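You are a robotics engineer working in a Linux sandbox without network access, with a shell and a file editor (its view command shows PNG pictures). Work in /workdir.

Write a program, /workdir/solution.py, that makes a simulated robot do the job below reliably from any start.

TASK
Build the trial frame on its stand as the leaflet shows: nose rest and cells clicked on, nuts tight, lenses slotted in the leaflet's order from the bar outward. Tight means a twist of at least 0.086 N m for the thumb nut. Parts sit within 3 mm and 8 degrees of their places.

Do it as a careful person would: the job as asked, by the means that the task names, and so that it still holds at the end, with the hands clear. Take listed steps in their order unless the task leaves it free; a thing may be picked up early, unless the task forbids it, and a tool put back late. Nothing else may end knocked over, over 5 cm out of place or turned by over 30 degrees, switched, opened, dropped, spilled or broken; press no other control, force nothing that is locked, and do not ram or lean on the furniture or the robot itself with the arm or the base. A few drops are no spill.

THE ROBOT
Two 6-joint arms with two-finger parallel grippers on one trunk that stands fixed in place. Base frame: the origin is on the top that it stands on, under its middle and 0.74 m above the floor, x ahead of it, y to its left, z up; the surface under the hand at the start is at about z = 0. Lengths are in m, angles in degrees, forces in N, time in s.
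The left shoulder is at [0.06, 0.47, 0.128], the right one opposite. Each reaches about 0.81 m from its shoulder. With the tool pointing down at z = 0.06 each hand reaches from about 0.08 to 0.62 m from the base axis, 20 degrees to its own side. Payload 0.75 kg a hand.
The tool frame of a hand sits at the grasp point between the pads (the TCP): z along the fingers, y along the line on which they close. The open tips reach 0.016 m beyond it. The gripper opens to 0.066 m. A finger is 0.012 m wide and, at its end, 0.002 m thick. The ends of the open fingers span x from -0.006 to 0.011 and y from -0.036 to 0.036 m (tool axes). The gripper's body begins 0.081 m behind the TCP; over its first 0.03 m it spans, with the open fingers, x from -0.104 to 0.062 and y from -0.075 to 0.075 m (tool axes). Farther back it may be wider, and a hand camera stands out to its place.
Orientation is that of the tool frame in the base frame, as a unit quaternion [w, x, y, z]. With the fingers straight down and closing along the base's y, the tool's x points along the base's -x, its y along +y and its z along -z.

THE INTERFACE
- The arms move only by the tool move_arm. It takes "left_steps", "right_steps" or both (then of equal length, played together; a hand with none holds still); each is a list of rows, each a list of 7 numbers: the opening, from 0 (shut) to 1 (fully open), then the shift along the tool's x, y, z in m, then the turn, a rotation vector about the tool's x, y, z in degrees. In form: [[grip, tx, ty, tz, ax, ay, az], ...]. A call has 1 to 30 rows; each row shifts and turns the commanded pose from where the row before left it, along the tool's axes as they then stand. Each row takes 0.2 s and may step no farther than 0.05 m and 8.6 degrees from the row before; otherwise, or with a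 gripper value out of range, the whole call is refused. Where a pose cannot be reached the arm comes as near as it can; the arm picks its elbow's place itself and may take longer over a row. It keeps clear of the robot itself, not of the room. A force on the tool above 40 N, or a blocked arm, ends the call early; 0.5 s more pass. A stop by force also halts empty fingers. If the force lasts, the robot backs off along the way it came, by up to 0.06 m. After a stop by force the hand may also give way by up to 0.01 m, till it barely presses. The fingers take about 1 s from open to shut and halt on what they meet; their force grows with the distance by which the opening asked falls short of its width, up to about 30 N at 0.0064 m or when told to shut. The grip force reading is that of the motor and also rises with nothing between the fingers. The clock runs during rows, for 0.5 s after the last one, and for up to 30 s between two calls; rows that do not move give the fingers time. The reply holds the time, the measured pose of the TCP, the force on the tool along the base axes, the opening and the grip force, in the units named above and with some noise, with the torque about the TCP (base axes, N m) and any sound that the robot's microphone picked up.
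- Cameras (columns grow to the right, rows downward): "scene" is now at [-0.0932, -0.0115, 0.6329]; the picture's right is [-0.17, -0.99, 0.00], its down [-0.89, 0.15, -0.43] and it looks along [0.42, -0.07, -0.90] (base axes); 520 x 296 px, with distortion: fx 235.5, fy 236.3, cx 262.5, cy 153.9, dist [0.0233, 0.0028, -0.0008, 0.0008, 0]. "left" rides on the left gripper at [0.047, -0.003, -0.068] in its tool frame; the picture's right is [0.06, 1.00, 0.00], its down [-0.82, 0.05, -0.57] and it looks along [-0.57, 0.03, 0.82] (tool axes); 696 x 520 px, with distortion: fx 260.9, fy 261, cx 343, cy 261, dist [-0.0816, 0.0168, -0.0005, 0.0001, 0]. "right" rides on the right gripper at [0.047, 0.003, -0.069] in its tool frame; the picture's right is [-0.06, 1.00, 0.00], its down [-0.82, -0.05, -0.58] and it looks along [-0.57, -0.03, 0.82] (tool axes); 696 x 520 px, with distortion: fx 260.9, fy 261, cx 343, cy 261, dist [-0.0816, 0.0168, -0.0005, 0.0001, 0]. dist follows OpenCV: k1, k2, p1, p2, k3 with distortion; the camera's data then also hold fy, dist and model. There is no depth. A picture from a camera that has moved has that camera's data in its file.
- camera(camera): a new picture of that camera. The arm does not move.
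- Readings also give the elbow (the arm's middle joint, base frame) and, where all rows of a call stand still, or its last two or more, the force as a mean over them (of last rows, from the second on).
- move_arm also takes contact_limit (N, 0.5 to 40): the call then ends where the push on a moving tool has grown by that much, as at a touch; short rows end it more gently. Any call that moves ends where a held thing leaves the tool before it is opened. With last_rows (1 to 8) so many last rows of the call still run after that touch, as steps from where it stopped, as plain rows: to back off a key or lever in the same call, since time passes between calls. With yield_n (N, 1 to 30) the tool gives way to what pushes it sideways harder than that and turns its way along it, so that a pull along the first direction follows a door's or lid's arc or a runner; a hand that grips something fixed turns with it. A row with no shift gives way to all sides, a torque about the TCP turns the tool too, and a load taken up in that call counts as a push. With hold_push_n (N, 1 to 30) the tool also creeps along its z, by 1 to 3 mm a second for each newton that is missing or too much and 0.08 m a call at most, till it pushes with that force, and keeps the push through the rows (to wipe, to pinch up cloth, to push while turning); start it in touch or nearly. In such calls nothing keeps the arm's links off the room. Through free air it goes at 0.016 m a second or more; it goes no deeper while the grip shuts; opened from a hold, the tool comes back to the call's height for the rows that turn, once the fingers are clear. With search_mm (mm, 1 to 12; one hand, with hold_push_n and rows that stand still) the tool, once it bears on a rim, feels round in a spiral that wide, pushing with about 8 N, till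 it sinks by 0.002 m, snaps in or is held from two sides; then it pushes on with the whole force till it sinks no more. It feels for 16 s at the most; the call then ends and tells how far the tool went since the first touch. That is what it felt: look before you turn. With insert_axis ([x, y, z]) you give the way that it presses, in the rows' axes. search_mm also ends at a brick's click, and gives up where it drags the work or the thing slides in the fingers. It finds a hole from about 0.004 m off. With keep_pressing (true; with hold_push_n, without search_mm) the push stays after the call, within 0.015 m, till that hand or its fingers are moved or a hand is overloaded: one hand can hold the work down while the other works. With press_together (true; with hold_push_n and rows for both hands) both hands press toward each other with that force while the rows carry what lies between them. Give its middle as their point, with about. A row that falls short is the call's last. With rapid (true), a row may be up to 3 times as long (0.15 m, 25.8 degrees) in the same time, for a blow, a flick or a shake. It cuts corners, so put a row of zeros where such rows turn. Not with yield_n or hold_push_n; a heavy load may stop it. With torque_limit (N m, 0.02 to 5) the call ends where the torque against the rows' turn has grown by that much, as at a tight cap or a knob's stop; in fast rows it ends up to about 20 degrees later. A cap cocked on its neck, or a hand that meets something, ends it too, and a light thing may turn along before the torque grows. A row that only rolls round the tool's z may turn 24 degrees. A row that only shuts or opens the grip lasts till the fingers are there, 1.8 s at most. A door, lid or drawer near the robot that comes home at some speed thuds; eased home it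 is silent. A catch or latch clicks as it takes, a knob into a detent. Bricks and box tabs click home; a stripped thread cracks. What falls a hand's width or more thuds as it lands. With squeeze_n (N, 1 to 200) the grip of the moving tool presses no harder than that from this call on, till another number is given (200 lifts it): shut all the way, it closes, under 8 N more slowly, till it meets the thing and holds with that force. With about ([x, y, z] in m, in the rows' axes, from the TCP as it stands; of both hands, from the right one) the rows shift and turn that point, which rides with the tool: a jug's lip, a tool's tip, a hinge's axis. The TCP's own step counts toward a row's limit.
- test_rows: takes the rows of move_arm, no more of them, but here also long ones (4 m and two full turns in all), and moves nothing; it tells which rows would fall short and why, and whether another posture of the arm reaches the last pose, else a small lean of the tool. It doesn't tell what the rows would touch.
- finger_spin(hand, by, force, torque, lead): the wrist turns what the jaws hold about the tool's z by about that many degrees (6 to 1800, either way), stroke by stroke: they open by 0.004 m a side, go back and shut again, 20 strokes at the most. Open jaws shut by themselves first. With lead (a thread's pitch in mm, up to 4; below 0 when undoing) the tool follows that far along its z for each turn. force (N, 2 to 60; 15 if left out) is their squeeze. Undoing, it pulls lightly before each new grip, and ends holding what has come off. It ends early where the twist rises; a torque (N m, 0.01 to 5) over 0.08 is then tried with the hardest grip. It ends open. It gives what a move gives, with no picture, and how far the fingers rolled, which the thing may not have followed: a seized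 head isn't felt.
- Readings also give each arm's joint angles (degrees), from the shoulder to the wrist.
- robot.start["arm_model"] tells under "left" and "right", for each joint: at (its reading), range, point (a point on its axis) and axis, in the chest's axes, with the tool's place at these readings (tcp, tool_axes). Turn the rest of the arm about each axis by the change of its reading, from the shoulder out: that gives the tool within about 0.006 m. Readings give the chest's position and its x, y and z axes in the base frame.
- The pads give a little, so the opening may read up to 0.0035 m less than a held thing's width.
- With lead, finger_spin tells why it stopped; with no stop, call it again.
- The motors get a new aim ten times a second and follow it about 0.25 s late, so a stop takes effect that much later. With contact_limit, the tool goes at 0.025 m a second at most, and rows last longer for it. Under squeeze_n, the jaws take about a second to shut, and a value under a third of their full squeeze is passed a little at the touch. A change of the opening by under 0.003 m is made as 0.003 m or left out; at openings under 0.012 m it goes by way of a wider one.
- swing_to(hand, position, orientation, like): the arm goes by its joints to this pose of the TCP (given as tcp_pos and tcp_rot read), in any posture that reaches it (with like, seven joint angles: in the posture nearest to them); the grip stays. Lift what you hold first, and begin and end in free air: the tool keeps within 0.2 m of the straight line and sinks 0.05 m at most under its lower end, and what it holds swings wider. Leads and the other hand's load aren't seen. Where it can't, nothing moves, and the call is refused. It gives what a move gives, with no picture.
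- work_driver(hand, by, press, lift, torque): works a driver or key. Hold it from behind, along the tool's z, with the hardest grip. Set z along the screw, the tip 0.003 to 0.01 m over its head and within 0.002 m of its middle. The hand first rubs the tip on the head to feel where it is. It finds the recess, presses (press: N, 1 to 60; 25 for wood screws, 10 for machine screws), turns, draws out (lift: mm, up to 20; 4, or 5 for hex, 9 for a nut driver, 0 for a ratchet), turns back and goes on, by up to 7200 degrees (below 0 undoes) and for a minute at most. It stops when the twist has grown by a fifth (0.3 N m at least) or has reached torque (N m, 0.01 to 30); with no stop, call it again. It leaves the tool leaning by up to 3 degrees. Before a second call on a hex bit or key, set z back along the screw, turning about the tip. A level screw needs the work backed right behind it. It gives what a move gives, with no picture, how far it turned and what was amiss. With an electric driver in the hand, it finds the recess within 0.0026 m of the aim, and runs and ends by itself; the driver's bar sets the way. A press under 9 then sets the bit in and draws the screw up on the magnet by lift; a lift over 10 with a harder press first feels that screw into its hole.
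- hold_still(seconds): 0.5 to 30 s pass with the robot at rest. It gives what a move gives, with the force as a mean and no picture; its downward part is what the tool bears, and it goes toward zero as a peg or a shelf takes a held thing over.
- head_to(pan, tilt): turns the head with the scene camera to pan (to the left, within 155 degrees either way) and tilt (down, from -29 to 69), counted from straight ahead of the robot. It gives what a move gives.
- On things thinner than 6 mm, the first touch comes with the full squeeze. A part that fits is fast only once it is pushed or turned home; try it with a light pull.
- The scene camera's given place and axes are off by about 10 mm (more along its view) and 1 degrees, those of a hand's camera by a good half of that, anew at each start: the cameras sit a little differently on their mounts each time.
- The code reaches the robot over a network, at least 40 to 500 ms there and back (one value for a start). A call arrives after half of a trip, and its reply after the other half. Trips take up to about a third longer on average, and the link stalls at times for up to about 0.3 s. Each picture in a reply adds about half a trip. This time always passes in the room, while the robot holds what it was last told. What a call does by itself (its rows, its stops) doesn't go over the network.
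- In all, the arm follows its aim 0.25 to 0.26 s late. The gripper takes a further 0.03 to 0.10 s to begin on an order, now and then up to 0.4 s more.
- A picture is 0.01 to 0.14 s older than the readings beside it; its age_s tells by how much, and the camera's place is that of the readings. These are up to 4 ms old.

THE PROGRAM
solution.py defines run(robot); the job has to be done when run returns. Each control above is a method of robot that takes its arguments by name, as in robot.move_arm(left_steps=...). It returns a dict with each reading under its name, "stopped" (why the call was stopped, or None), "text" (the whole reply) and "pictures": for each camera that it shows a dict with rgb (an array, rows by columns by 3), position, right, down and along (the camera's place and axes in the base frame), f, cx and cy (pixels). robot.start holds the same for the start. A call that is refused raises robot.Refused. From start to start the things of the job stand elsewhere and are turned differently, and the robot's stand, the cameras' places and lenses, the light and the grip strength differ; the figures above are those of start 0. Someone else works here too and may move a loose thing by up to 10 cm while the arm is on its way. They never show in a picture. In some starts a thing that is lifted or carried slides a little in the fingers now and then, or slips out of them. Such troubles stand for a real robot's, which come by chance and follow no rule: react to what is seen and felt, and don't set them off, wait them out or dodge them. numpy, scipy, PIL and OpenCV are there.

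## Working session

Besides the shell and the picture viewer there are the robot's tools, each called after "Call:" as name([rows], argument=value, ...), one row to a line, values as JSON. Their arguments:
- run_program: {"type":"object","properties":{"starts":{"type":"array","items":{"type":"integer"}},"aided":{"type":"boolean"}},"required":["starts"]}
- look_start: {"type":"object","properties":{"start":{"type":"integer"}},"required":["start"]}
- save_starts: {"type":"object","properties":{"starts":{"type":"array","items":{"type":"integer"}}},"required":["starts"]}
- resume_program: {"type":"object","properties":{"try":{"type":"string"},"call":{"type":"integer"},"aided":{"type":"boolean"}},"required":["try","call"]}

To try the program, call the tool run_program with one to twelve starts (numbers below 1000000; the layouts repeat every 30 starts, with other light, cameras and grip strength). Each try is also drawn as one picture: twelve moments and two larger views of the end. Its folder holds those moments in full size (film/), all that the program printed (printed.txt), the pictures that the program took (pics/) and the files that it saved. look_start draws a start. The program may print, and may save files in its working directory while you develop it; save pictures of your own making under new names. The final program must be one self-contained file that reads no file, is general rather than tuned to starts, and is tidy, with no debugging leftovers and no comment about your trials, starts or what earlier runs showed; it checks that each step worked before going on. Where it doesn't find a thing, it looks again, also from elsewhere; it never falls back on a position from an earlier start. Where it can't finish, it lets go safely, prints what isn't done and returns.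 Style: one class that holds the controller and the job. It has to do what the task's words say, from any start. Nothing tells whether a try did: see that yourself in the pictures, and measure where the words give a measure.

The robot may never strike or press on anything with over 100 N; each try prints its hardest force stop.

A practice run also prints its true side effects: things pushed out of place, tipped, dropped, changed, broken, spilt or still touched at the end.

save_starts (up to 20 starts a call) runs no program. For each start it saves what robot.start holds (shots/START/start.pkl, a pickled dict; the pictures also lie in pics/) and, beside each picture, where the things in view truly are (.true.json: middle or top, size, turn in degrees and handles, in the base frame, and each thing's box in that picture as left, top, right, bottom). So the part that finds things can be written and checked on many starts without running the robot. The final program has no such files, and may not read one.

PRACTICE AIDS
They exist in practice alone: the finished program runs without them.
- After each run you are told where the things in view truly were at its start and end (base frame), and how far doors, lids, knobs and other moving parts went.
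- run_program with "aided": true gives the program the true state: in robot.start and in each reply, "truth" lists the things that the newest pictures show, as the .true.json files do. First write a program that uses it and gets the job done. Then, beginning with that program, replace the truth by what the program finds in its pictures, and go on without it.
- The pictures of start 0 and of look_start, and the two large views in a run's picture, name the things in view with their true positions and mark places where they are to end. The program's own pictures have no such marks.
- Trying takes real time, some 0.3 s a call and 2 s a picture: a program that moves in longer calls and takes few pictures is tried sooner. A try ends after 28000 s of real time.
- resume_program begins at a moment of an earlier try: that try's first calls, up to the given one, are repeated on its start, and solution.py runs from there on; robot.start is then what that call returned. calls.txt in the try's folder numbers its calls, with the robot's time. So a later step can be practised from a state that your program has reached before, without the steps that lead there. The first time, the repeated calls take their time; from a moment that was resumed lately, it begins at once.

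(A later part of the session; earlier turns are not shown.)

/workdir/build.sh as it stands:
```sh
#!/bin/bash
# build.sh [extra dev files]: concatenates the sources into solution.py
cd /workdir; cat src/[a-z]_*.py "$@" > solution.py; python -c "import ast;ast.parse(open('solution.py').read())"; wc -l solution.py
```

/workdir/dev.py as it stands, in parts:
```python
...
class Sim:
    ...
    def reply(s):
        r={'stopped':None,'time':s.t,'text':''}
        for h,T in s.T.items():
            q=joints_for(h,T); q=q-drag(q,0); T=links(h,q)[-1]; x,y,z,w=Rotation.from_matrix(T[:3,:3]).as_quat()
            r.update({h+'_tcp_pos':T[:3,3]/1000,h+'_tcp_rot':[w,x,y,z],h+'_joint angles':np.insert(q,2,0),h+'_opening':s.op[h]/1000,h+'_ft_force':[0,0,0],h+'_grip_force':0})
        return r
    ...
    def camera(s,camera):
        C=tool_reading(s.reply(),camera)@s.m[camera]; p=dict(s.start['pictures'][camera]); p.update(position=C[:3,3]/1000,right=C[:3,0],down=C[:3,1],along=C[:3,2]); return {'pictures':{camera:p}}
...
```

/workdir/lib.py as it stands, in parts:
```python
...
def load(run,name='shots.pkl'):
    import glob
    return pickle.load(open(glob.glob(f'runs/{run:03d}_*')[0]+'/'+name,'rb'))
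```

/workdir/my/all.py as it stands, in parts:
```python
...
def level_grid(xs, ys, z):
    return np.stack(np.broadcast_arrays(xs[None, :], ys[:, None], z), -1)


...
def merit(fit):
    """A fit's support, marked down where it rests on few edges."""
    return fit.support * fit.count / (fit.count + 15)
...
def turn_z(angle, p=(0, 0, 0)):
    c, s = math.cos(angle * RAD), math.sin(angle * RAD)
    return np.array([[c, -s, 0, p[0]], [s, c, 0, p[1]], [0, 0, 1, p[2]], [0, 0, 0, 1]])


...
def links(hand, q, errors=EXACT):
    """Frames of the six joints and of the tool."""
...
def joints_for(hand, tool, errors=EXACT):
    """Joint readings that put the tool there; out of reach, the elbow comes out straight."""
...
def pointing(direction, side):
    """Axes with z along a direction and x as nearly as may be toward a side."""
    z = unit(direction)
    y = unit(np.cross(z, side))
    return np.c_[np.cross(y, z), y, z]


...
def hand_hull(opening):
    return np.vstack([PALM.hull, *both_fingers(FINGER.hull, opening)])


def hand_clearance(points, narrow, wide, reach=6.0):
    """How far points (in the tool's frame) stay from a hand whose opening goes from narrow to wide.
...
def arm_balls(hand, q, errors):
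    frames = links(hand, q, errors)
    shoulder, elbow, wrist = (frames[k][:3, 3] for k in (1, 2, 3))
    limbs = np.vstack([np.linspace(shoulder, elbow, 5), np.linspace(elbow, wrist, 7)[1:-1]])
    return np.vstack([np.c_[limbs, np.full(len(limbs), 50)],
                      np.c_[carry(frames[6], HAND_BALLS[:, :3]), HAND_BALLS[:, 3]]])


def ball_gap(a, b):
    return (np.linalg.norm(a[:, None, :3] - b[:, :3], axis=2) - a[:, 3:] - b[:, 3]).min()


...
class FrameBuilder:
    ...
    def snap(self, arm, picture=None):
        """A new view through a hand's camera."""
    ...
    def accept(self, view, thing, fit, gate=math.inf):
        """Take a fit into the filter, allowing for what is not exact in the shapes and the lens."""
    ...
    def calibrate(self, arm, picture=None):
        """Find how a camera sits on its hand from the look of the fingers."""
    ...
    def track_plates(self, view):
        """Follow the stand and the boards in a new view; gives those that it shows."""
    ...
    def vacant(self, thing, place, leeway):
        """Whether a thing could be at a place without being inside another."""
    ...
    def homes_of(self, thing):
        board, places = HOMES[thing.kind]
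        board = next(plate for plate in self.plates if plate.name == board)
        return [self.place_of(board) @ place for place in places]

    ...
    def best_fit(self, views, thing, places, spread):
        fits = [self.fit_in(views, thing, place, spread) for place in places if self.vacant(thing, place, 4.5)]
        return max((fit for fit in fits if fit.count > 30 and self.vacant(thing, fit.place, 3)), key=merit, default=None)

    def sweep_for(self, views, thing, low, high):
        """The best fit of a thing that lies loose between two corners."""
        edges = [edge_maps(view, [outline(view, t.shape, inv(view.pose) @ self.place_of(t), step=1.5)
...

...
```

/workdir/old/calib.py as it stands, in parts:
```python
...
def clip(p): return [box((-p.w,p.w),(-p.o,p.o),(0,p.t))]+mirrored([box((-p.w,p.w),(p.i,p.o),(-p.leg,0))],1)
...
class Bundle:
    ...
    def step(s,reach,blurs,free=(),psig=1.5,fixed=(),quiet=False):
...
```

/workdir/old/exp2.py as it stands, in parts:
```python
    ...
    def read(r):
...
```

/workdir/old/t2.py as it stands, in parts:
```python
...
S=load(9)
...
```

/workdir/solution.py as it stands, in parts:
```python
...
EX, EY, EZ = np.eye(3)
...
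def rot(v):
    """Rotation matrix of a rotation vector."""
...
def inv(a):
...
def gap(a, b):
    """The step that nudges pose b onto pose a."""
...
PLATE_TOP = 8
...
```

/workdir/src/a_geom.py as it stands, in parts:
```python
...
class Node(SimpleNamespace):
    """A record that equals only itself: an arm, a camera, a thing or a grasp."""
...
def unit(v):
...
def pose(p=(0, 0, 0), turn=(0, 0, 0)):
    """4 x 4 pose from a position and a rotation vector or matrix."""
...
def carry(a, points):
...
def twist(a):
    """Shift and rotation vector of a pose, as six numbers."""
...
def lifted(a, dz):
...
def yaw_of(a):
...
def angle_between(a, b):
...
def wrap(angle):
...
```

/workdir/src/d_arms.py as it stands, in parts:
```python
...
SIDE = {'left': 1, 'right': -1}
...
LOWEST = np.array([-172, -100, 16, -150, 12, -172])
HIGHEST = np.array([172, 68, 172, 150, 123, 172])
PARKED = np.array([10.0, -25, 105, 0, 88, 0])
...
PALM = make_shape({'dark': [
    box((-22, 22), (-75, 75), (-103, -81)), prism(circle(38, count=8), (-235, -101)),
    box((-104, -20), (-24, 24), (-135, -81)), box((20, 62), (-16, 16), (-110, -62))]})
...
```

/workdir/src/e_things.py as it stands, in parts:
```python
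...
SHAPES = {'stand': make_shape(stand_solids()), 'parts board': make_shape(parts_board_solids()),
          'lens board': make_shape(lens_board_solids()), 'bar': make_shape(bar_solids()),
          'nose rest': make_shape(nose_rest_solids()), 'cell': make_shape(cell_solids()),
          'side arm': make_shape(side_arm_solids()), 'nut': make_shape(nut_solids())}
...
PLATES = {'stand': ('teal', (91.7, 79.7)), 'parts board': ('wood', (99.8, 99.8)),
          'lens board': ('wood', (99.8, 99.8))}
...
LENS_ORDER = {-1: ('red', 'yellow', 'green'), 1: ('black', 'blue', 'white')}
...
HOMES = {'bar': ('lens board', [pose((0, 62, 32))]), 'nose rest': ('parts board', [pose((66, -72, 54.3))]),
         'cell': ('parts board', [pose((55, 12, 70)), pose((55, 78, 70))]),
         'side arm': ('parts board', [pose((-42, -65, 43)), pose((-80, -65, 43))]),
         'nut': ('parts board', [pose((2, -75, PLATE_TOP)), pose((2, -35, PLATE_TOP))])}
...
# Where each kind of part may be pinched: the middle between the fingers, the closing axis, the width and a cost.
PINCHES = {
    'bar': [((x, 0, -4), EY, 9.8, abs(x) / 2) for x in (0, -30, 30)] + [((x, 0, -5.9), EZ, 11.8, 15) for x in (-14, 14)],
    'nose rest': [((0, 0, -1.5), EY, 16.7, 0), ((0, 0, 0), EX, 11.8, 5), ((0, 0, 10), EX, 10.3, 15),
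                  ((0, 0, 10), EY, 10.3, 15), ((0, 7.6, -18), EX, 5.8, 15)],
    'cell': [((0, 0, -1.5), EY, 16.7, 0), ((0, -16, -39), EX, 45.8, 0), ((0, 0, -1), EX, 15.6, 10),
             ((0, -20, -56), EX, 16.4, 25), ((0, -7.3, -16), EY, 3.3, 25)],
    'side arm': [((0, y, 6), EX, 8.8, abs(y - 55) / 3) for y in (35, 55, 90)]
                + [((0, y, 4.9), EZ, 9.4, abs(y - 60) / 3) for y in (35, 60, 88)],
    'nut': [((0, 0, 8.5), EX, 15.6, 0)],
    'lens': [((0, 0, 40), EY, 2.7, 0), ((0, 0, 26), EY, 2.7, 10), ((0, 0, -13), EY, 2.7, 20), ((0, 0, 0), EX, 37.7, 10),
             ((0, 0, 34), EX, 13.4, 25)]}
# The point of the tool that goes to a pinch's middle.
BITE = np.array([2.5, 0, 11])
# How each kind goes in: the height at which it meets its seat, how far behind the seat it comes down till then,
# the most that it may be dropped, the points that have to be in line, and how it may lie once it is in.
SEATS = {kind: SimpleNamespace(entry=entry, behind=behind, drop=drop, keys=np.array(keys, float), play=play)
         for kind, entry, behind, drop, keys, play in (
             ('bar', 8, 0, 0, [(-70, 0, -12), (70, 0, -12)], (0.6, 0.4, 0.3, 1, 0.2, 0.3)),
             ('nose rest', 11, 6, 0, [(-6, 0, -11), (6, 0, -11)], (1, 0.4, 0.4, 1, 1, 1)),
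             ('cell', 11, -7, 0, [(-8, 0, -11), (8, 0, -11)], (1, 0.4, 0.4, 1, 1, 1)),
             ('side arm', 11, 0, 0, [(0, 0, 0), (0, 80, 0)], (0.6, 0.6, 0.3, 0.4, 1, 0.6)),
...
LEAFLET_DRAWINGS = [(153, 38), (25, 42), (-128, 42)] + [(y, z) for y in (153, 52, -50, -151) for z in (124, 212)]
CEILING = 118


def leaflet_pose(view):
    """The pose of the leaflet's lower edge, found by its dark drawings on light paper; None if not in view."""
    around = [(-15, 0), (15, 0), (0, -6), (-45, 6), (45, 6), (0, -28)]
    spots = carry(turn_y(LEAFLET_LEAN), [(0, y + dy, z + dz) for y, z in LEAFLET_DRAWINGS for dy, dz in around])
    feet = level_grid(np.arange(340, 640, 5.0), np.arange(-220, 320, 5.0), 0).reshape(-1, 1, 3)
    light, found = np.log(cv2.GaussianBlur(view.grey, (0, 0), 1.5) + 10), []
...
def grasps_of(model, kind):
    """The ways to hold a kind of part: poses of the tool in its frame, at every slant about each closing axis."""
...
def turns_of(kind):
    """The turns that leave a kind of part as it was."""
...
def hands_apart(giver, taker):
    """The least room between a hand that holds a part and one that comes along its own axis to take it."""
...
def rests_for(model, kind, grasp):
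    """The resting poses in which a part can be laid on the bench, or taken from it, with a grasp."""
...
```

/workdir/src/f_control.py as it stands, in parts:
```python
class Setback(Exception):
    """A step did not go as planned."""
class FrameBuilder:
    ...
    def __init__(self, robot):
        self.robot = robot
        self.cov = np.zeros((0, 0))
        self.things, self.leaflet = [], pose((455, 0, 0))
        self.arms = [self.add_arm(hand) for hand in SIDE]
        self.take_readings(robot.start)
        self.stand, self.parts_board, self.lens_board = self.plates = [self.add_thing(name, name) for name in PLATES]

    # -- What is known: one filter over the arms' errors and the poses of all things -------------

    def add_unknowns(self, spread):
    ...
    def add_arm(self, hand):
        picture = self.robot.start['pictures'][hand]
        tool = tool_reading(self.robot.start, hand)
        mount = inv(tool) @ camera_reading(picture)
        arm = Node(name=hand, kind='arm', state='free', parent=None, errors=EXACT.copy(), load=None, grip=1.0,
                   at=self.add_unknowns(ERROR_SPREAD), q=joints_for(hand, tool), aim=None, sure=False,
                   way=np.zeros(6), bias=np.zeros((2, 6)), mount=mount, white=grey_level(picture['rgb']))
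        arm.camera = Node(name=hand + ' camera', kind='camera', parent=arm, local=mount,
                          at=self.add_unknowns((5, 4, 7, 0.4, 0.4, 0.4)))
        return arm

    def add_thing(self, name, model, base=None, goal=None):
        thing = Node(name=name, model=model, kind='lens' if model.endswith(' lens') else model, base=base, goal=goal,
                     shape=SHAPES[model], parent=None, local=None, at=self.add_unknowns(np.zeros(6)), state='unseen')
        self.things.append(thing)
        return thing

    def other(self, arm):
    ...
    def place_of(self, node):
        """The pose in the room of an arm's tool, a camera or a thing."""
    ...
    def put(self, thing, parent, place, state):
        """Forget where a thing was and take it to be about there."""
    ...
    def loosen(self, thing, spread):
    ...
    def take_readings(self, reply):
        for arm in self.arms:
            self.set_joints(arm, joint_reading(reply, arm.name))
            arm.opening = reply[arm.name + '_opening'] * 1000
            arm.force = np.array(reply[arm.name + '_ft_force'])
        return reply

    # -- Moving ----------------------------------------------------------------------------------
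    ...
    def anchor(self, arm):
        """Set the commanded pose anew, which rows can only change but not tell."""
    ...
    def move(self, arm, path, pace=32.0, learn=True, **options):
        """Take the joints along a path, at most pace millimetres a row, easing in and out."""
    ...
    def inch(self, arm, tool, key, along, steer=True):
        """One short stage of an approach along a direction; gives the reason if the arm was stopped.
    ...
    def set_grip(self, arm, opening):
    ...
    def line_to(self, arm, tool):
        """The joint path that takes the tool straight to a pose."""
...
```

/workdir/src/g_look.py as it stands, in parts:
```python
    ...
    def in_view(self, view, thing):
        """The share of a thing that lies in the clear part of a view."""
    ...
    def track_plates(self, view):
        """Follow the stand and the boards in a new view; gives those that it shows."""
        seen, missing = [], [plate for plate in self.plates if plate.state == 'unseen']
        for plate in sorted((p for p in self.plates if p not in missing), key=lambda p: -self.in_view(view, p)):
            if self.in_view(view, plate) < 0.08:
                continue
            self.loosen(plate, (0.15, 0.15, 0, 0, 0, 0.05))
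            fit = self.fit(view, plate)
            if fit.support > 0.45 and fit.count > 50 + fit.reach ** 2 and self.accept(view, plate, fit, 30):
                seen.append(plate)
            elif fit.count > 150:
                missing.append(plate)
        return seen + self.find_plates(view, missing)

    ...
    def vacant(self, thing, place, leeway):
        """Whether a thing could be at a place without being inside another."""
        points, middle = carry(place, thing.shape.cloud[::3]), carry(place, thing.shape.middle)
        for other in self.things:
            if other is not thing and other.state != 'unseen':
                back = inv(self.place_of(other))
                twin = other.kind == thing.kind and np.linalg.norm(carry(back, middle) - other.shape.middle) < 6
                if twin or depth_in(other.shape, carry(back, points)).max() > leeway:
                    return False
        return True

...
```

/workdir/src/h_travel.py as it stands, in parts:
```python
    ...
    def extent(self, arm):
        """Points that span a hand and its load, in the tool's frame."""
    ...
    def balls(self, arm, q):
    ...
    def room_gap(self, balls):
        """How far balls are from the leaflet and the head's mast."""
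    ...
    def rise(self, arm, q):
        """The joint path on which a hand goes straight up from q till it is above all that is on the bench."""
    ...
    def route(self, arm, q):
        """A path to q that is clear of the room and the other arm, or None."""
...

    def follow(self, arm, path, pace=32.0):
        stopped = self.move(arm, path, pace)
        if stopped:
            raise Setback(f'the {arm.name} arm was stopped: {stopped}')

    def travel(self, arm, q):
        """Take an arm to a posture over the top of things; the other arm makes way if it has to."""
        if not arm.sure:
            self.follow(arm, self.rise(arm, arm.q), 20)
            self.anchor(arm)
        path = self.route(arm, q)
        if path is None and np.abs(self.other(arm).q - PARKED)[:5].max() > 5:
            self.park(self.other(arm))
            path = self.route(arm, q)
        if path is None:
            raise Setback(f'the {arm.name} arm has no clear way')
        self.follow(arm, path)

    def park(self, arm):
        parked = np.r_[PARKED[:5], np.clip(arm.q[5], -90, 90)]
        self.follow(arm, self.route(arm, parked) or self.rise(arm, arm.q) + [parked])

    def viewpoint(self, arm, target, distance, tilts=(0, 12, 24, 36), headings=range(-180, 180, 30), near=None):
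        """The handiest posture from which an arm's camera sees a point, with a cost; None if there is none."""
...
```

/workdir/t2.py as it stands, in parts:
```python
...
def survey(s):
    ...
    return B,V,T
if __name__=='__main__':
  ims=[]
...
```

```bash
cd /workdir && python - <<'E'
s=open('src/e_things.py').read()
a=s.index("PINCHES = {"); b=s.index("# How each kind goes in")
s=s[:a]+"""PINCHES = {
    'bar': [((x, 0, -4), EY, 9.8, abs(x) / 2) for x in (0, -30, 30)]
           + [((x, 0, -5.9), EZ, 11.8, 15) for x in (-32, 32)],
    'nose rest': [((x, 0, -1.5), EY, 16.7, abs(x)) for x in (0, -2.5, 2.5)]
                 + [((0, y, 1), EX, 11.8, 5 + abs(y)) for y in (0, -3, 3)] + [((0, 0, 9.5), EX, 10.3, 15)],
    'cell': [((0, 0, -1.5), EY, 16.7, 0), ((0, -16, -39), EX, 45.8, 0), ((0, 0, -1), EX, 15.6, 10),
             ((0, -20, -56), EX, 16.4, 25)],
    'side arm': [((0, y, 5.5), EX, 8.8, abs(y - 55) / 3) for y in (35, 55, 90)]
                + [((0, y, 4.9), EZ, 9.4, abs(y - 60) / 3) for y in (35, 60, 88)],
    'nut': [((0, 0, 8.5), EX, 15.6, 0), ((0, 0, 5), EX, 15.6, 5)],
    'lens': [((0, 0, 39.5), EY, 2.7, 0), ((0, 0, 26), EY, 2.7, 10), ((0, 0, -13), EY, 2.7, 20),
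             ((0, 0, 0), EX, 37.7, 10)]}
# The point of the tool that goes to a pinch's middle.
BITE = np.array([3.2, 0, 12])
"""+s[b:]
open('src/e_things.py','w').write(s)
E
cat > src/i_find.py <<'E'

    # -- Finding the parts -----------------------------------------------------------------------

    def track(self, view, thing, spread):
        """Follow a part in a new view, where it was or within a spread of that; tells whether it shows."""
        near = self.fit(view, thing)
        far = self.fit(view, thing, 20, spread=spread) if merit(near) < 0.7 else near
        if merit(near) > max(PLAIN, merit(far) - 0.08) and self.accept(view, thing, near, 25):
            return True
        if merit(far) < PLAIN + 0.05:
            return False
        self.loosen(thing, spread)
        return self.accept(view, thing, far)

    def look(self, arm, *things):
        """Take a picture and follow in it the plates, the hand's load and some parts; view.seen tells which show."""
        view = self.snap(arm)
        view.seen = self.track_plates(view)
        for thing in dict.fromkeys((arm.load, *things)):
            if thing in self.parts and thing.state != 'unseen' and self.track(view, thing, LEEWAY[thing.state]):
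                view.seen.append(thing)
        return view

    def look_at(self, target, distance, things=(), arms=None, **angles):
        """Look at a point with the handiest empty hand; gives None where none can."""
        target, options = np.array(target, float), []
        for arm in arms or [arm for arm in self.arms if arm.load is None]:
            found = self.viewpoint(arm, target, distance, **angles)
            if found:
                options.append((found[0] - 0.3 * SIDE[arm.name] * target[1], arm.name, arm, found[1]))
        if not options:
            return None
        arm, q = min(options)[2:]
        if arm.load is None:
            arm.grip = 1.0
        self.travel(arm, q)
        return self.look(arm, *things)

    def look_around(self, target, distance, count):
        """Views of a point from several sides."""
        views, headings = [], list(range(-180, 180, 30))
        while len(views) < count:
            view = self.look_at(target, distance, tilts=(24, 12, 36, 0), headings=headings)
            if view is None:
                break
            views.append(view)
            tool = self.place_of(view.arm)
            headings = [h for h in headings if abs(wrap(h + 90 - yaw_of(tool[:, 1:]))) > 70]
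        return views

    def lay(self, thing, place):
        """Take a part to lie loose at about a place, and to go along with the plate that it is on."""
        middle = carry(place, thing.shape.middle)
        under = [plate for plate in self.plates if plate.state != 'unseen'
                 and np.all(np.abs(carry(inv(self.place_of(plate)), middle)[:2]) < PLATES[plate.name][1])]
        self.put(thing, under[0] if under else None, place, 'loose')
        self.loosen(thing, (1.5, 1.5, 0.7, 2, 2, 3))

    def lose(self, thing):
        """Note that a part is not where it was."""
        if thing.state != 'unseen':
            thing.last_seen = carry(self.place_of(thing), thing.shape.middle)
            self.put(thing, None, self.place_of(thing), 'unseen')
        thing.examined = False
        for arm in self.arms:
            if arm.load is thing:
                arm.load = None

    def search(self, things, middle, half):
        """Look over a square of the bench for parts: first on their holders, then lying loose."""
        views = self.look_around((*middle, 15), 1.6 * half, 3)
        if not views:
            return
        fits = [(thing, self.best_fit(views, thing, [home], (1.5, 1.5, 0.5, 2, 3, 2)))
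                for thing in things for home in self.homes_of(thing)]
        for thing, fit in sorted((f for f in fits if f[1]), key=lambda f: -merit(f[1])):
            if thing.state == 'unseen' and merit(fit) > PLAIN + 0.05 and self.vacant(thing, fit.place, 3):
                self.lay(thing, fit.place)
        for thing in things:
            if thing.state == 'unseen':
                fit = self.sweep_for(views, thing, middle - half, middle + half)
                if fit and merit(fit) > PLAIN:
                    self.lay(thing, fit.place)

    def examine(self, thing):
        """Look closely at a loose part from several sides and settle how it lies."""
        views = self.look_around(carry(self.place_of(thing), thing.shape.middle), 110 + 1.3 * thing.shape.radius, 3)
        place = self.place_of(thing)
        middle = carry(place, thing.shape.middle)[:2]
        fits = [self.best_fit(views, thing, [place], (3, 3, 2, 7, 7, 8)),
                self.sweep_for(views, thing, middle - 30, middle + 30)] if views else []
        fit = max((fit for fit in fits if fit), key=merit, default=None)
        if fit is None or merit(fit) < PLAIN + 0.05:
            self.lose(thing)
            thing.blanks.append(middle)
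        else:
            self.lay(thing, fit.place)
            thing.examined = True

    def find(self, thing):
        """Search for a part where it was last seen and then all over the bench."""
        spots = [(self.place_of(plate)[:2, 3], 170) for plate in self.plates]
        spots += [(np.array((x, y)), 150) for x in (150, 380) for y in (0, 240, -240)]
        near = self.homes_of(thing)[0][:2, 3] if thing.last_seen is None else thing.last_seen[:2]
        thing.blanks = []
        for middle, half in [(near, 130)] + sorted(spots, key=lambda spot: np.linalg.norm(spot[0] - near)):
            self.search([thing], middle, half)
            if thing.state != 'unseen':
                self.examine(thing)
            if thing.state != 'unseen':
                return
        raise Setback(f'the {thing.name} is nowhere to be seen')

    def get_bearings(self):
        """Calibrate the cameras, then find the stand, the boards, the leaflet and the parts."""
        for arm in self.arms:
            for attempt in range(3):
                if self.calibrate(arm, None if attempt else self.robot.start['pictures'][arm.name]).support > 0.4:
                    break
                self.anchor(arm)
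                self.set_grip(arm, 40 - 20 * attempt)
        for x, y in (310, -200), (310, 200), (310, 0), (220, -260), (220, 260), (400, -100), (400, 100):
            if any(plate.state == 'unseen' for plate in self.plates):
                self.look_at((x, y, 0), 400, headings=(0,))
        for plate in self.plates:
            if plate.state == 'unseen':
                raise Setback(f'the {plate.name} is nowhere to be seen')
        for arm in self.arms:
            view = self.look_at((540, 60 * SIDE[arm.name], 100), 400, arms=[arm], tilts=(50,), headings=(-20 * SIDE[arm.name],))
            leaflet = view and leaflet_pose(view)
            if leaflet is not None:
                self.leaflet = leaflet
                break
        for board, half in (self.parts_board, 180), (self.lens_board, 150):
            self.search([part for part in self.parts if HOMES[part.kind][0] == board.name], self.place_of(board)[:2, 3], half)
E
cat > src/j_plan.py <<'E'

    # -- Planning how to hold a part -------------------------------------------------------------

    def obstacles(self, thing, middle):
        """Points on the other things near a spot."""
        points = np.vstack([carry(self.place_of(other), other.shape.cloud) for other in self.things
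                            if other is not thing and other.state not in ('unseen', 'held')])
        return points[np.linalg.norm(points - middle, axis=1) < 260]

    def clearance(self, points, tool, narrow, wide):
        """How far a hand stays from some points, the plates and the bench while it opens from narrow to wide."""
        hull = carry(tool, hand_hull(wide))
        floor = np.zeros(len(hull))
        for plate in self.plates:
            over = np.abs(carry(inv(self.place_of(plate)), hull)[:, :2]) < PLATES[plate.name][1]
            floor[over.all(1)] = PLATE_TOP
        height = hull[:, 2] - floor - 6 * (np.arange(len(hull)) < len(PALM.hull))
        return min(height.min() + 1, hand_clearance(carry(inv(tool), points), narrow, wide))

    def posture_cost(self, arm, tools, margin):
        """What it costs to have the tool at some poses, nearness to the joints' limits and the room counted."""
        postures = [joints_for(arm.name, tool, arm.errors) for tool in tools]
        leeway = min(map(slack, postures))
        if leeway < 2 * margin or np.abs(postures[-1] - postures[0]).max() > 70:
            return math.inf
        free = self.room_gap(arm_balls(arm.name, postures[0], arm.errors))
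        return math.inf if free < 6 * margin - 6 else 1.5 * max(0, 15 - leeway) + max(0, 25 - free)

    def way_down(self, arm, tool, grasp, points, rooms, height, margin):
        """The cost of bringing a hand straight down to a pose and the room to open it by; None if it cannot."""
        lean = angle_between(tool[:3, 2], -EZ)
        cost = math.inf if lean > 66 else self.posture_cost(arm, [tool, lifted(tool, height)], margin)
        if cost == math.inf:
            return None
        for room in rooms:
            wide, clear = min(66, grasp.width + room), math.inf
            for z in (0, 7, 16, 30, 50):
                clear = min(clear, self.clearance(points, lifted(tool, z), grasp.width, wide))
                if clear < 1.4 * margin:
                    break
            if clear >= (1.4 * margin if room == rooms[-1] else 2.5):
                return cost + lean ** 2 / 100 + 6 * max(0, 4 - clear) + (rooms[0] - room) / 2, wide
        return None

    def ways_to_pick(self, thing):
        """For each hold (arm, grasp) with which a part can be picked up: its cost and that step."""
        place, ways = self.place_of(thing), {}
        points, own = self.obstacles(thing, place[:3, 3]), carry(place, thing.shape.cloud)
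        for arm, grasp, turn in itertools.product(self.arms, grasps_of(thing.model, thing.kind), turns_of(thing.kind)):
            tool = place @ turn @ grasp.tool
            way = abs(tool[2, 1]) < 0.45 and self.way_down(arm, tool, grasp, points, (24, 14, 8), 20, 1)
            if way and all(hand_clearance(carry(inv(lifted(tool, z)), own), way[1], way[1]) > 1.5 for z in (5, 12, 22)):
                cost = way[0] + grasp.cost + 40 * abs(tool[2, 1]) + 25 * thing.failed.count((arm, grasp))
                if cost < ways.get((arm, grasp), (math.inf,))[0]:
                    ways[arm, grasp] = cost, functools.partial(self.pick, arm, thing, grasp, turn, way[1])
        return ways

    def way_to_fit(self, thing, points, hold, margin):
        """The cost of fitting a part with a hold, and that step; None if it cannot be."""
        (arm, grasp), seat, ways = hold, SEATS[thing.kind], []
        for turn in turns_of(thing.kind):
            for drop in range(seat.drop + 1):
                goal = lifted(thing.goal, drop) @ turn
                tool = self.place_of(thing.base) @ goal @ grasp.tool
                way = self.way_down(arm, tool, grasp, points, (6,), seat.entry - drop + 16, margin)
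                if way:
                    ways.append((way[0] + 4 * drop, functools.partial(self.insert, arm, thing, goal)))
        return min(ways, key=lambda way: way[0], default=None)

    def meeting(self, thing, giver, taker):
        """A pose of a part in free air at which two holds can have it at once, with its cost; None if there is none."""
        tools = {arm.name: grasp.tool[:3, 2] for arm, grasp in (giver, taker)}
        across = unit(tools['right'] - tools['left'])
        axes = pointing(np.cross(across, np.cross(-tools['left'] - tools['right'] + 0.01 * giver[1].tool[:3, 0], across)),
                        np.cross(across, -tools['left'] - tools['right'] + 0.01 * giver[1].tool[:3, 0]))
        found = []
        for roll, pitch, yaw in itertools.product((0, -20, 20, -40, 40), (0, -30, 30, -60, 60), (0, -30, 30)):
            place = pose(MEETING, rot((0, 0, yaw)) @ rot((roll, 0, 0)) @ rot((0, pitch, 0)) @ axes.T) @ pose(-thing.shape.middle)
            cost = (abs(roll) + abs(pitch) + abs(yaw)) / 10
            for arm, grasp in giver, taker:
                tools = [place @ grasp.tool @ pose((0, 0, -back)) for back in (0, STAND_OFF)]
                low = carry(tools[0], hand_hull(66))[:, 2].min() < CEILING
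                cost += math.inf if low or cost == math.inf else self.posture_cost(arm, tools, 3)
            found.append((cost, len(found), place))
            if cost < 5:
                break
        cost, _, place = min(found)
        return None if cost == math.inf else (cost, place)

    def bare_spots(self, thing):
        """Spots of the bench with nothing near, the roomiest first."""
        points = self.obstacles(thing, np.array([230, 0, 0]))[::9, :2]
        spots = level_grid(np.arange(130, 420, 15.0), np.arange(-150, 151, 15.0), 0).reshape(-1, 3)
        room = np.linalg.norm(spots[:, None, :2] - points, axis=2).min(1)
        for plate in self.plates:
            room[np.all(np.abs(carry(inv(self.place_of(plate)), spots)[:, :2]) < PLATES[plate.name][1], 1)] = 0
        room[np.hypot(spots[:, 0] - 230, spots[:, 1]) > 200] = 0
        best = np.argsort(np.abs(spots[:, 1]) / 8 + np.abs(spots[:, 0] - 220) / 8 - np.minimum(room, thing.shape.radius + 60))
        return [spots[k] for k in best if room[k] > thing.shape.radius + 15][:40:8]

    def way_to_pass(self, thing, spots, giver, taker):
        """The cost of going from one hold to another, in the air or by way of the bench, and that step."""
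        if giver[0] is not taker[0] and hands_apart(giver[1], taker[1]) > 4:
            found = self.meeting(thing, giver, taker)
            if found:
                cost = 60 + found[0] + 8 * (8 - hands_apart(giver[1], taker[1]))
                return cost, functools.partial(self.hand_over, thing, taker[1], found[1])
        rests = [rests_for(thing.model, thing.kind, grasp) for _, grasp in (giver, taker)]
        for k, (spot, points), yaw in itertools.product(set(rests[0]) & set(rests[1]), spots, range(0, 360, 30)):
            place, cost = turn_z(yaw, spot) @ rests[0][k], 90
            for arm, grasp in giver, taker:
                way = cost < math.inf and self.way_down(arm, place @ grasp.tool, grasp, points, (14,), 20, 0.7)
                cost += way[0] if way else math.inf
            if cost < math.inf:
                return cost, functools.partial(self.lay_down, giver[0], thing, place)
        return None

    def plan(self, thing):
        """The first step of the best way to get a part to its place, changing the hold up to twice."""
        points = self.obstacles(thing, (self.place_of(thing.base) @ thing.goal)[:3, 3])
        if thing.state == 'held':
            hold = thing.parent, Node(tool=inv(thing.local), width=thing.width, cost=0)
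            way = self.way_to_fit(thing, points, hold, 0.2)
            if way:
                return way[1]
            layer = {hold: (0, None)}
        else:
            layer = self.ways_to_pick(thing)
        holds = list(itertools.product(self.arms, grasps_of(thing.model, thing.kind)))
        ends = {hold: way[0] for hold in holds if (way := self.way_to_fit(thing, points, hold, 1))}
        spots = [(spot, self.obstacles(thing, spot)) for spot in self.bare_spots(thing)]

        def onward(layer, takers, enough):
            reached = {}
            for giver, taker in sorted(itertools.product(layer, takers), key=lambda p: layer[p[0]][0] + takers[p[1]]):
                way = self.way_to_pass(thing, spots, giver, taker) if taker not in reached else None
                if way:
                    reached[taker] = layer[giver][0] + way[0] + taker[1].cost, layer[giver][1] or way[1]
                if len(reached) == enough:
                    break
            return reached

        arrived = {hold: way for hold, way in layer.items() if hold in ends} or onward(layer, ends, 6)
        if not arrived:
            arrived = onward(onward(layer, {hold: hold[1].cost for hold in holds}, 150), ends, 6)
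        if not arrived:
            raise Setback(f'there is no way to get the {thing.name} to its place')
        return arrived[min(arrived, key=lambda hold: arrived[hold][0] + ends[hold])][1]
E
cat > src/k_hands.py <<'E'

    # -- Handling the parts ----------------------------------------------------------------------

    def hover(self, arm, tool):
        """Travel to straight above a pose, with the hand and its load over the top of things."""
        height = max(30, CEILING - 10 - carry(tool, self.extent(arm))[:, 2].min())
        self.travel(arm, np.clip(joints_for(arm.name, lifted(tool, height), arm.errors), LOWEST, HIGHEST))

    def glide(self, arm, tool, pace=12.0):
        self.follow(arm, self.line_to(arm, tool), pace)

    def approach(self, arm, target, along, keys, things, aside=np.zeros(3)):
        """Bring the tool exactly to a pose from a little way off, looking first. The target gives that pose."""
        def before(distance, share=0):
            return pose(share * aside - distance * along) @ target()

        for tolerance in (0.8, 1.1, 1.6):
            trim = arm.trim if tolerance > 0.8 else np.zeros(6)
            self.glide(arm, before(16, 1), 10)
            if tolerance == 0.8:
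                self.see(arm, *things)
            arm.trim = trim
            for distance, share in (12, 0.3), (8.5, 0), (5.5, 0), (2.5, 0), (0, 0):
                self.check(arm, self.inch(arm, before(distance, share), keys.mean(0), along))
            if np.linalg.norm(self.aside(arm, target(), keys, along), axis=1).max() < tolerance:
                return
        raise Setback(f'the {arm.name} hand does not come into line')

    def see(self, arm, thing, *others):
        """Look at a part or a plate that has to show, and to be where it was."""
        was = inv(self.place_of(arm)) @ self.place_of(thing)
        view = self.look(arm, thing, *others)
        if thing not in view.seen:
            thing.examined = False
            raise Setback(f'the {thing.name} does not show')
        moved = gap(inv(self.place_of(arm)) @ self.place_of(thing) @ pose(thing.shape.middle), was @ pose(thing.shape.middle))
        if np.linalg.norm(moved[:3]) > 12 or (thing.kind != 'nut' and np.linalg.norm(moved[3:]) > 12):
            raise Setback(f'the {thing.name} has moved')
        return view

    def take_hold(self, arm, thing, grasp):
        """Shut the fingers on a part, which they turn and centre between them."""
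        self.set_grip(arm, 0)
        if not grasp.width - 4.5 < arm.opening < grasp.width + 1.5:
            raise Setback(f'the {thing.name} is not between the fingers as it should be')
        local, pinch = inv(self.place_of(arm)) @ self.place_of(thing), carry(grasp.tool, BITE)
        axis = local[:3, :3] @ grasp.tool[:3, 1]
        turned = rot(unit(np.cross(axis, EY)) * angle_between(axis, EY)) @ local[:3, :3]
        local = pose(carry(local, pinch) * (1, 0, 1), turned) @ pose(-pinch)
        self.put(thing, arm, self.place_of(arm) @ local, 'held')
        self.loosen(thing, (1, 0.4, 1, 1, 3, 1.5))
        arm.load, thing.width = thing, grasp.width

    def back_off(self, arm, direction, distance):
        """Move straight away from something, whatever the commanded pose is."""
        self.move(arm, self.line_to(arm, pose(distance * direction) @ self.place_of(arm)), 10, learn=False)

    def pick(self, arm, thing, grasp, turn, opening):
        def target():
            return self.place_of(thing) @ grasp.tool

        self.lay(thing, self.place_of(thing) @ turn)
        thing.failed.append((arm, grasp))
        arm.grip = opening / 66
        self.hover(arm, target())
        self.see(arm, thing)
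        self.approach(arm, target, -EZ, BITE[None], [thing])
        thing.examined = False
        self.take_hold(arm, thing, grasp)
        self.back_off(arm, EZ, 25)
        self.check_load(arm)
        thing.failed.pop()

    def check_load(self, arm):
        """See that a hand still has its part."""
        thing = arm.load
        if arm.opening < thing.width - 4.5 or thing not in self.look(arm).seen:
            self.lose(thing)
            raise Setback(f'the {arm.name} hand has lost the {thing.name}')

    def hand_over(self, thing, grasp, place):
        giver = thing.parent
        taker = self.other(giver)

        def target():
            return self.place_of(thing) @ grasp.tool

        self.travel(giver, joints_for(giver.name, place @ inv(thing.local), giver.errors))
        self.loosen(thing, CARRIED)
        self.check_load(giver)
        taker.grip = min(66, grasp.width + 12) / 66
        self.travel(taker, joints_for(taker.name, target() @ pose((0, 0, -STAND_OFF)), taker.errors), beside=True)
        self.see(taker, thing)
        self.glide(taker, target() @ pose((0, 0, -40)))
        self.see(taker, thing)
        self.approach(taker, target, target()[:3, 2], BITE[None], [thing])
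        width = thing.width
        self.take_hold(taker, thing, grasp)
        giver.load = None
        self.set_grip(giver, width + 10)
        self.back_off(giver, -self.place_of(giver)[:3, 2], STAND_OFF)
        self.check_load(taker)

    def lower(self, arm, tool, key, depth):
        """Go on down to a pose and a little beyond, till the load bears on something; gives how high it stays."""
        height = self.place_of(arm)[2, 3] - tool[2, 3]
        asked = links(arm.name, arm.wanted, arm.errors)[-1][2, 3] - tool[2, 3]
        lag = height - asked
        for z in np.linspace(asked, -depth, 2 + int((asked + depth) / 3.2))[1:]:
            self.check(arm, self.inch(arm, lifted(tool, z), key, -EZ, steer=False))
            height = self.place_of(arm)[2, 3] - tool[2, 3]
            if height - z - lag > 2.5:
                break
        return height

    def let_go(self, arm):
        thing, arm.load = arm.load, None
        self.set_grip(arm, thing.width + 6)
        self.back_off(arm, EZ, 35)

    def lay_down(self, arm, thing, place):
        """Put a part down on the bench, to take it anew."""
        def target():
            return place @ inv(thing.local)

        self.hover(arm, target())
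        self.loosen(thing, CARRIED)
        self.check_load(arm)
        self.glide(arm, lifted(target(), 10))
        self.lower(arm, target(), BITE, 1.5)
        self.lay(thing, place)
        self.let_go(arm)
        thing.examined = thing in self.look(arm, thing).seen

    def insert(self, arm, thing, goal):
        seat, base = SEATS[thing.kind], thing.base
        entry = seat.entry - (goal[2, 3] - thing.goal[2, 3])

        def target(height=entry + 1.5):
            return lifted(self.place_of(base) @ goal @ inv(thing.local), height)

        self.hover(arm, target())
        self.loosen(thing, CARRIED)
        held = thing.local
        self.see(arm, self.stand, base)
        aside = seat.behind * self.place_of(base)[:3, 1]
        self.approach(arm, target, -EZ, carry(thing.local, seat.keys), [self.stand, base], aside)
        height = self.lower(arm, target(0), carry(thing.local, seat.keys).mean(0), 0 if seat.drop else 2)
        self.finish(arm, thing, height)
E
cat > src/l_job.py <<'E'

    # -- The job ---------------------------------------------------------------------------------

    def add_parts(self):
        """The parts in the leaflet's order, each with the thing that it goes on and its pose there."""
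        sides = (-1, 'left'), (1, 'right')
        bar = self.add_thing('bar', 'bar', self.stand, pose((0, -30, 76)))
        self.add_thing('nose rest', 'nose rest', bar, pose())
        cells = {side: self.add_thing(word + ' cell', 'cell', bar, pose((32 * side, 0, 0))) for side, word in sides}
        for (model, z), (side, word) in itertools.product((('side arm', 0), ('nut', 3)), sides):
            self.add_thing(f'{word} {model}', model, bar, pose((70 * side, 0, z)))
        for slot, side in itertools.product(range(3), cells):
            name = LENS_ORDER[side][slot] + ' lens'
            self.add_thing(name, name, cells[side], pose((0, -12.4 - 7 * slot, -36.3)))
        return self.things[len(self.plates):]

    def recover(self):
        """After a setback: let go of what is not held properly, and get the hands up and free."""
        for arm in self.arms:
            if arm.load is None and arm.grip == 0:
                self.set_grip(arm, arm.opening + 8)
            if arm.load and arm.opening < arm.load.width - 4.5:
                self.lose(arm.load)
            path = self.rise(arm, arm.q)
            if len(path) > 1:
                self.move(arm, path, 12, learn=False)

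    def fit_part(self, thing):
        """Work on a part till it is in its place."""
        setbacks = 0
        while thing.state != 'placed':
            try:
                if thing.state == 'unseen':
                    self.find(thing)
                elif thing.state == 'loose' and not thing.examined:
                    self.examine(thing)
                else:
                    self.plan(thing)()
            except Setback as setback:
                self.note(setback)
                setbacks += 1
                if setbacks > 4:
                    raise
                self.recover()

    def build(self):
        self.get_bearings()
        for part in self.parts:
            self.fit_part(part)
E
python - <<'E'
s=open('/workdir/src/f_control.py').read()
s=s.replace("""for name in PLATES]
""","""for name in PLATES]
        self.parts = self.add_parts()
""",1)
s=s.replace("""at=self.add_unknowns(np.zeros(6)), state='unseen')""","""at=self.add_unknowns(np.zeros(6)), state='unseen',
                     examined=False, last_seen=None, blanks=[], failed=[])""")
open('/workdir/src/f_control.py','w').write(s)
s=open('/workdir/src/h_travel.py').read()
s=s.replace("""    def follow(self, arm, path, pace=32.0):
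        stopped = self.move(arm, path, pace)
        if stopped:
            raise Setback(f'the {arm.name} arm was stopped: {stopped}')

    def travel(self, arm, q):""","""    def check(self, arm, stopped):
        if stopped:
            raise Setback(f'the {arm.name} arm was stopped: {stopped}')

    def follow(self, arm, path, pace=32.0):
        self.check(arm, self.move(arm, path, pace))

    def travel(self, arm, q, beside=False):""")
s=s.replace("""        path = self.route(arm, q)
        if path is None and np.abs(self.other(arm).q - PARKED)[:5].max() > 5:
            self.park(self.other(arm))
            path = self.route(arm, q)
""","""        other, path = self.other(arm), self.route(arm, q)
        crowded = path is None or ball_gap(self.balls(arm, q), self.balls(other, other.q)) < 90
        if crowded and not beside and np.abs(other.q - PARKED)[:5].max() > 5:
            self.park(other)
            path = self.route(arm, q)
""")
s=s.replace("""        parked = np.r_[PARKED[:5], np.clip(arm.q[5], -90, 90)]
""","""        parked = np.r_[PARKED[:5], np.clip(arm.q[5], -90, 90)]
        self.get_free(arm)
""")
s=s.replace("""        if not arm.sure:
            self.follow(arm, self.rise(arm, arm.q), 20)
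            self.anchor(arm)
        other,""","""        self.get_free(arm)
        other,""")
s=s.replace("""    def travel(self, arm, q, beside""","""    def get_free(self, arm):
        \"\"\"If an arm's commanded pose is in doubt, take it up into free air and set that anew.\"\"\"
        if not arm.sure:
            arm.aim = arm.q if arm.aim is None else arm.aim
            path = self.rise(arm, arm.q)
            if len(path) > 1:
                self.follow(arm, path, 20)
            self.anchor(arm)

    def travel(self, arm, q, beside""")
open('/workdir/src/h_travel.py','w').write(s)
s=open('/workdir/src/e_things.py').read()
s=s.replace("""CEILING = 118
""","""CEILING = 118
# Where the hands pass a part, and how far from it the taking hand starts.
MEETING, STAND_OFF = (230, 0, 180), 90
# The merit from which a part counts as seen; how far one is looked for around its pose; how it may shift on the way.
PLAIN = 0.3
LEEWAY = {'loose': (6, 6, 1.5, 4, 4, 10), 'held': (4, 1, 4, 3, 15, 3), 'placed': (2, 2, 3, 3, 3, 3)}
CARRIED = (0.4, 0.1, 0.8, 0.3, 1.5, 0.3)
""")
open('/workdir/src/e_things.py','w').write(s)
E
./build.sh
```

```text
1937 solution.py
```

```bash
cd /workdir && python - <<'E'
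s=open('src/j_plan.py').read()
a=s.index("        tools = {arm.name: grasp.tool[:3, 2]"); b=s.index("        found = []\n        for roll")
s=s[:a]+"""        left, right = (dict((giver, taker))[arm].tool[:3, 2] for arm in self.arms)
        across = unit(right - left)
        ahead = unit(np.cross(across, 0.01 * giver[1].tool[:3, 0] - left - right))
        axes = np.c_[ahead, across, np.cross(ahead, across)]
"""+s[b:]
open('src/j_plan.py','w').write(s)
s=open('src/i_find.py').read()
s=s.replace("""self.vacant(thing, fit.place, 3):
                self.lay(thing, fit.place)
""","""self.vacant(thing, fit.place, 3):
                self.lay(thing, fit.place)
                thing.examined = True
""")
s=s.replace("""            if thing.state != 'unseen':
                self.examine(thing)
""","""            if thing.state != 'unseen' and not thing.examined:
                self.examine(thing)
""")
open('src/i_find.py','w').write(s)
s=open('src/g_look.py').read()
s=s.replace("""        points, middle = carry(place, thing.shape.cloud[::3]), carry(place, thing.shape.middle)
""","""        points, middle = carry(place, thing.shape.cloud[::3]), carry(place, thing.shape.middle)
        if any(np.linalg.norm(blank - middle[:2]) < 10 for blank in thing.blanks):
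            return False
""")
s=s.replace("""            elif fit.count > 150:
                missing.append(plate)""","""            elif fit.count > 150 and self.in_view(view, plate) > 0.3:
                missing.append(plate)""")
open('src/g_look.py','w').write(s)
s=open('src/k_hands.py').read()
s+='''
    def finish(self, arm, thing, height):
        self.note('height', height)
        if thing.kind in ('nose rest', 'cell'):
            tool = self.place_of(thing.base) @ thing.goal @ inv(thing.local)
            asked = links(arm.name, arm.wanted, arm.errors)[-1][2, 3] - tool[2, 3]
            f0 = arm.force[2]
            for k in range(1, 14):
                self.check(arm, self.inch(arm, lifted(tool, asked - 1.5 * k), BITE, -EZ, steer=False))
                self.note('press', k, self.place_of(arm)[2, 3] - tool[2, 3], arm.force)
                if 'click' in self.heard or arm.force[2] > 27:
                    break
            self.inch(arm, lifted(tool, self.place_of(arm)[2, 3] - tool[2, 3] - 1), BITE, -EZ, steer=False)
        self.loosen(thing, CARRIED)
        self.look(arm, thing.base)
        self.note('held off', twist(inv(self.place_of(thing.base) @ thing.goal) @ self.place_of(thing)))
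        if thing.kind == 'nut':
            for k in range(4):
                self.call('finger_spin', hand=arm.name, by=1800, force=15, torque=0.1, lead=0.7)
                arm.sure = False
                if 'tight' in self.heard or 'twist' in self.heard:
                    break
        self.put(thing, thing.base, self.place_of(thing.base) @ thing.goal, 'placed')
        self.loosen(thing, SEATS[thing.kind].play)
        self.let_go(arm)
        view = self.look(arm, thing.base, thing)
        self.note('placed off', thing in view.seen, twist(inv(thing.goal) @ thing.local))
'''
open('src/k_hands.py','w').write(s)
s=open('src/f_control.py').read()
s=s.replace("""            arm.force = np.array(reply[arm.name + '_ft_force'])
""","""            arm.force = np.array(reply[arm.name + '_ft_force'])
        self.heard = reply.get('text', '')
""")
open('src/f_control.py','w').write(s)
E
cat > x_log.py <<'E'


import pickle,os,io,time,traceback,re
np.set_printoptions(precision=1,suppress=True,linewidth=190)
class _P(pickle.Pickler):
    def persistent_id(s,o):
        for k,v in SHAPES.items():
            if o is v: return k
        if isinstance(o,SimpleNamespace) and (hasattr(o,'slope_x') or hasattr(o,'planes')): return 'none'
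    def reducer_override(s,o):
        return (SimpleNamespace,(),o.__dict__) if isinstance(o,Node) else NotImplemented
class _U(pickle.Unpickler):
    def persistent_load(s,k): return SHAPES.get(k)
    def find_class(s,m,n): return Node if n in('Node','SimpleNamespace') else super().find_class(m,n)
_SKIP=('robot','logf','shot','now','truth','txt','ncall','depth')
def _dump(B):
    f=io.BytesIO(); _P(f).dump({k:v for k,v in B.__dict__.items() if k not in _SKIP}); return f.getvalue()
def _s(x):
    if isinstance(x,Node): return x.name if hasattr(x,'name') else f'grasp{carry(x.tool,BITE)}z{x.tool[:3,2]}y{x.tool[:3,1]}'
    if isinstance(x,np.ndarray): return str(twist(x) if x.shape==(4,4) else x)
    if isinstance(x,float): return f'{x:.2f}'
    if isinstance(x,(list,tuple)): return '['+','.join(map(_s,x))+']'
    return '' if callable(x) or isinstance(x,SimpleNamespace) else str(x)
class Logged(FrameBuilder):
    def __init__(s,robot,state=None):
        s.logf=open('log.pkl','wb'); s.txt=open('log.txt','w'); s.shot=s.now=s.ncall=s.depth=0; s.truth=robot.start.get('truth')
        if state is None: super().__init__(robot)
        else: s.__dict__.update(_U(io.BytesIO(state)).load()); s.robot=robot; s.take_readings(robot.start)
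    def note(s,*a): s.txt.write(f'{s.now:6.0f} c{s.ncall} '+' '*s.depth+' '.join(map(_s,a))+'\n'); s.txt.flush()
    def take_readings(s,reply):
        s.now=reply['time']; return super().take_readings(reply)
    def call(s,control,**kw):
        s.ncall+=1; r=super().call(control,**kw)
        extra=[l for l in r.get('text','').split('\n') if l.strip() and not re.match(r'(time|left_|right_|chest|head pan)',l)]
        if extra or r['stopped']: s.note('  >',control,r['stopped'],' | '.join(extra)[:500])
        return r
    def snap(s,arm,picture=None):
        given=picture is not None
        if not given:
            s.ncall+=1; r=s.robot.camera(camera=arm.name); picture=r['pictures'][arm.name]; s.truth=r.get('truth')
        p={k:v for k,v in picture.items() if k!='rgb'}
        p['png']=cv2.imencode('.png',np.uint8(picture['rgb']))[1] if given else None
        s.shot+=not given
        cov=s.cov; s.cov=np.float32(cov); state=_dump(s); s.cov=cov
        pickle.dump(dict(state=state,picture=p,arm=arm.name,truth=s.truth,time=s.now,shot=s.shot,where=[f.name for f in traceback.extract_stack()[-9:-1] if f.name not in('w','look')]),s.logf); s.logf.flush()
        s.merits=[]
        return super().snap(arm,picture)
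    def fit(s,view,thing,*a,**k):
        f=super().fit(view,thing,*a,**k); s.merits.append((thing,f)); return f
    def look(s,arm,*things):
        was={t:inv(s.place_of(arm))@s.place_of(t) for t in s.things if t.state!='unseen'}
        v=super().look(arm,*things); out=[]
        for t in dict.fromkeys(t for t,f in s.merits):
            F=[f for u,f in s.merits if u is t]; d=''
            if t in was and t in v.seen: g=gap(inv(s.place_of(arm))@s.place_of(t)@pose(t.shape.middle),was[t]@pose(t.shape.middle)); d=f' d{np.linalg.norm(g[:3]):.1f}/{np.linalg.norm(g[3:]):.1f}'
            out.append(('' if t in v.seen else '!')+t.name+' '+','.join(f'{merit(f)*100:.0f}' for f in F[:2])+(f'+{len(F)-2}' if len(F)>2 else '')+f' n{F[0].count}'+d)
        s.merits=[]; s.note(f'#{s.shot}',arm.name[0].upper(),'; '.join(out)); return v
    def aside(s,*a):
        r=super().aside(*a); s.note('aside',np.linalg.norm(r,axis=1)); return r
    def plan(s,thing):
        os.makedirs('states',exist_ok=True); open(f'states/{s.ncall}.pkl','wb').write(_dump(s)); t=time.process_time()
        r=super().plan(thing); s.note('PLAN',thing.name,f'{time.process_time()-t:.1f}s'); return r
    def best_fit(s,views,thing,places,spread):
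        f=super().best_fit(views,thing,places,spread)
        if f and (len(places)>1 or merit(f)>0.3): s.note('best',thing.name,len(places),float(merit(f)),carry(f.place,thing.shape.middle),'up',f.place[2,:3])
        return f
    def take_hold(s,arm,*a):
        try: super().take_hold(arm,*a)
        finally: s.note('opening',float(arm.opening))
def _wrap(name):
    def w(s,*a,**k):
        s.note(name.upper(),*a); s.depth+=1
        try: return getattr(FrameBuilder,name)(s,*a,**k)
        finally: s.depth-=1
    setattr(Logged,name,w)
for _n in 'pick insert hand_over lay_down examine find search recover park lose tighten press_home check_all'.split():
    if hasattr(FrameBuilder,_n): _wrap(_n)
def run(robot):
    state=open(RESUME,'rb').read() if 'RESUME' in globals() else None
    B=Logged(robot,state)
    try:
        if state is None: B.build()
        else:
            for part in B.parts: B.fit_part(part)
    except Exception: B.note(traceback.format_exc())
    B.note('END')
E
cat > t4.py <<'E'
exec(open('dev.py').read())
exec(open('x_log.py').read())
os.chdir('my')
exec(open('../t2.py').read().split("if __name__")[0].split('\n',1)[1].replace("'my/sv","'sv"))
for s in [int(a) for a in sys.argv[1:]]:
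    B0,V,T=survey(s); B=Logged(Sim(s)); B.merits=[]
    for p,q in zip(B.plates,B0.plates): B.put(p,None,q.local,'loose')
    B.leaflet=leaflet_pose(V[2])
    for board,vs,half in (B.parts_board,V[3:6],180),(B.lens_board,V[6:],150):
        B.look_around=lambda *a:vs
        B.search([part for part in B.parts if HOMES[part.kind][0] == board.name], B.place_of(board)[:2, 3], half)
    del B.look_around
    open(f'scene{s}.pkl','wb').write(_dump(B)); print(s,[p.name for p in B.parts if p.state=='unseen'])
E
python t4.py 0 1 2 3 4 6 9 12 19 20 21 24
```

```text
0 []
1 []
2 []
3 []
4 []
6 []
9 []
12 []
19 []
20 []
21 []
24 []
```

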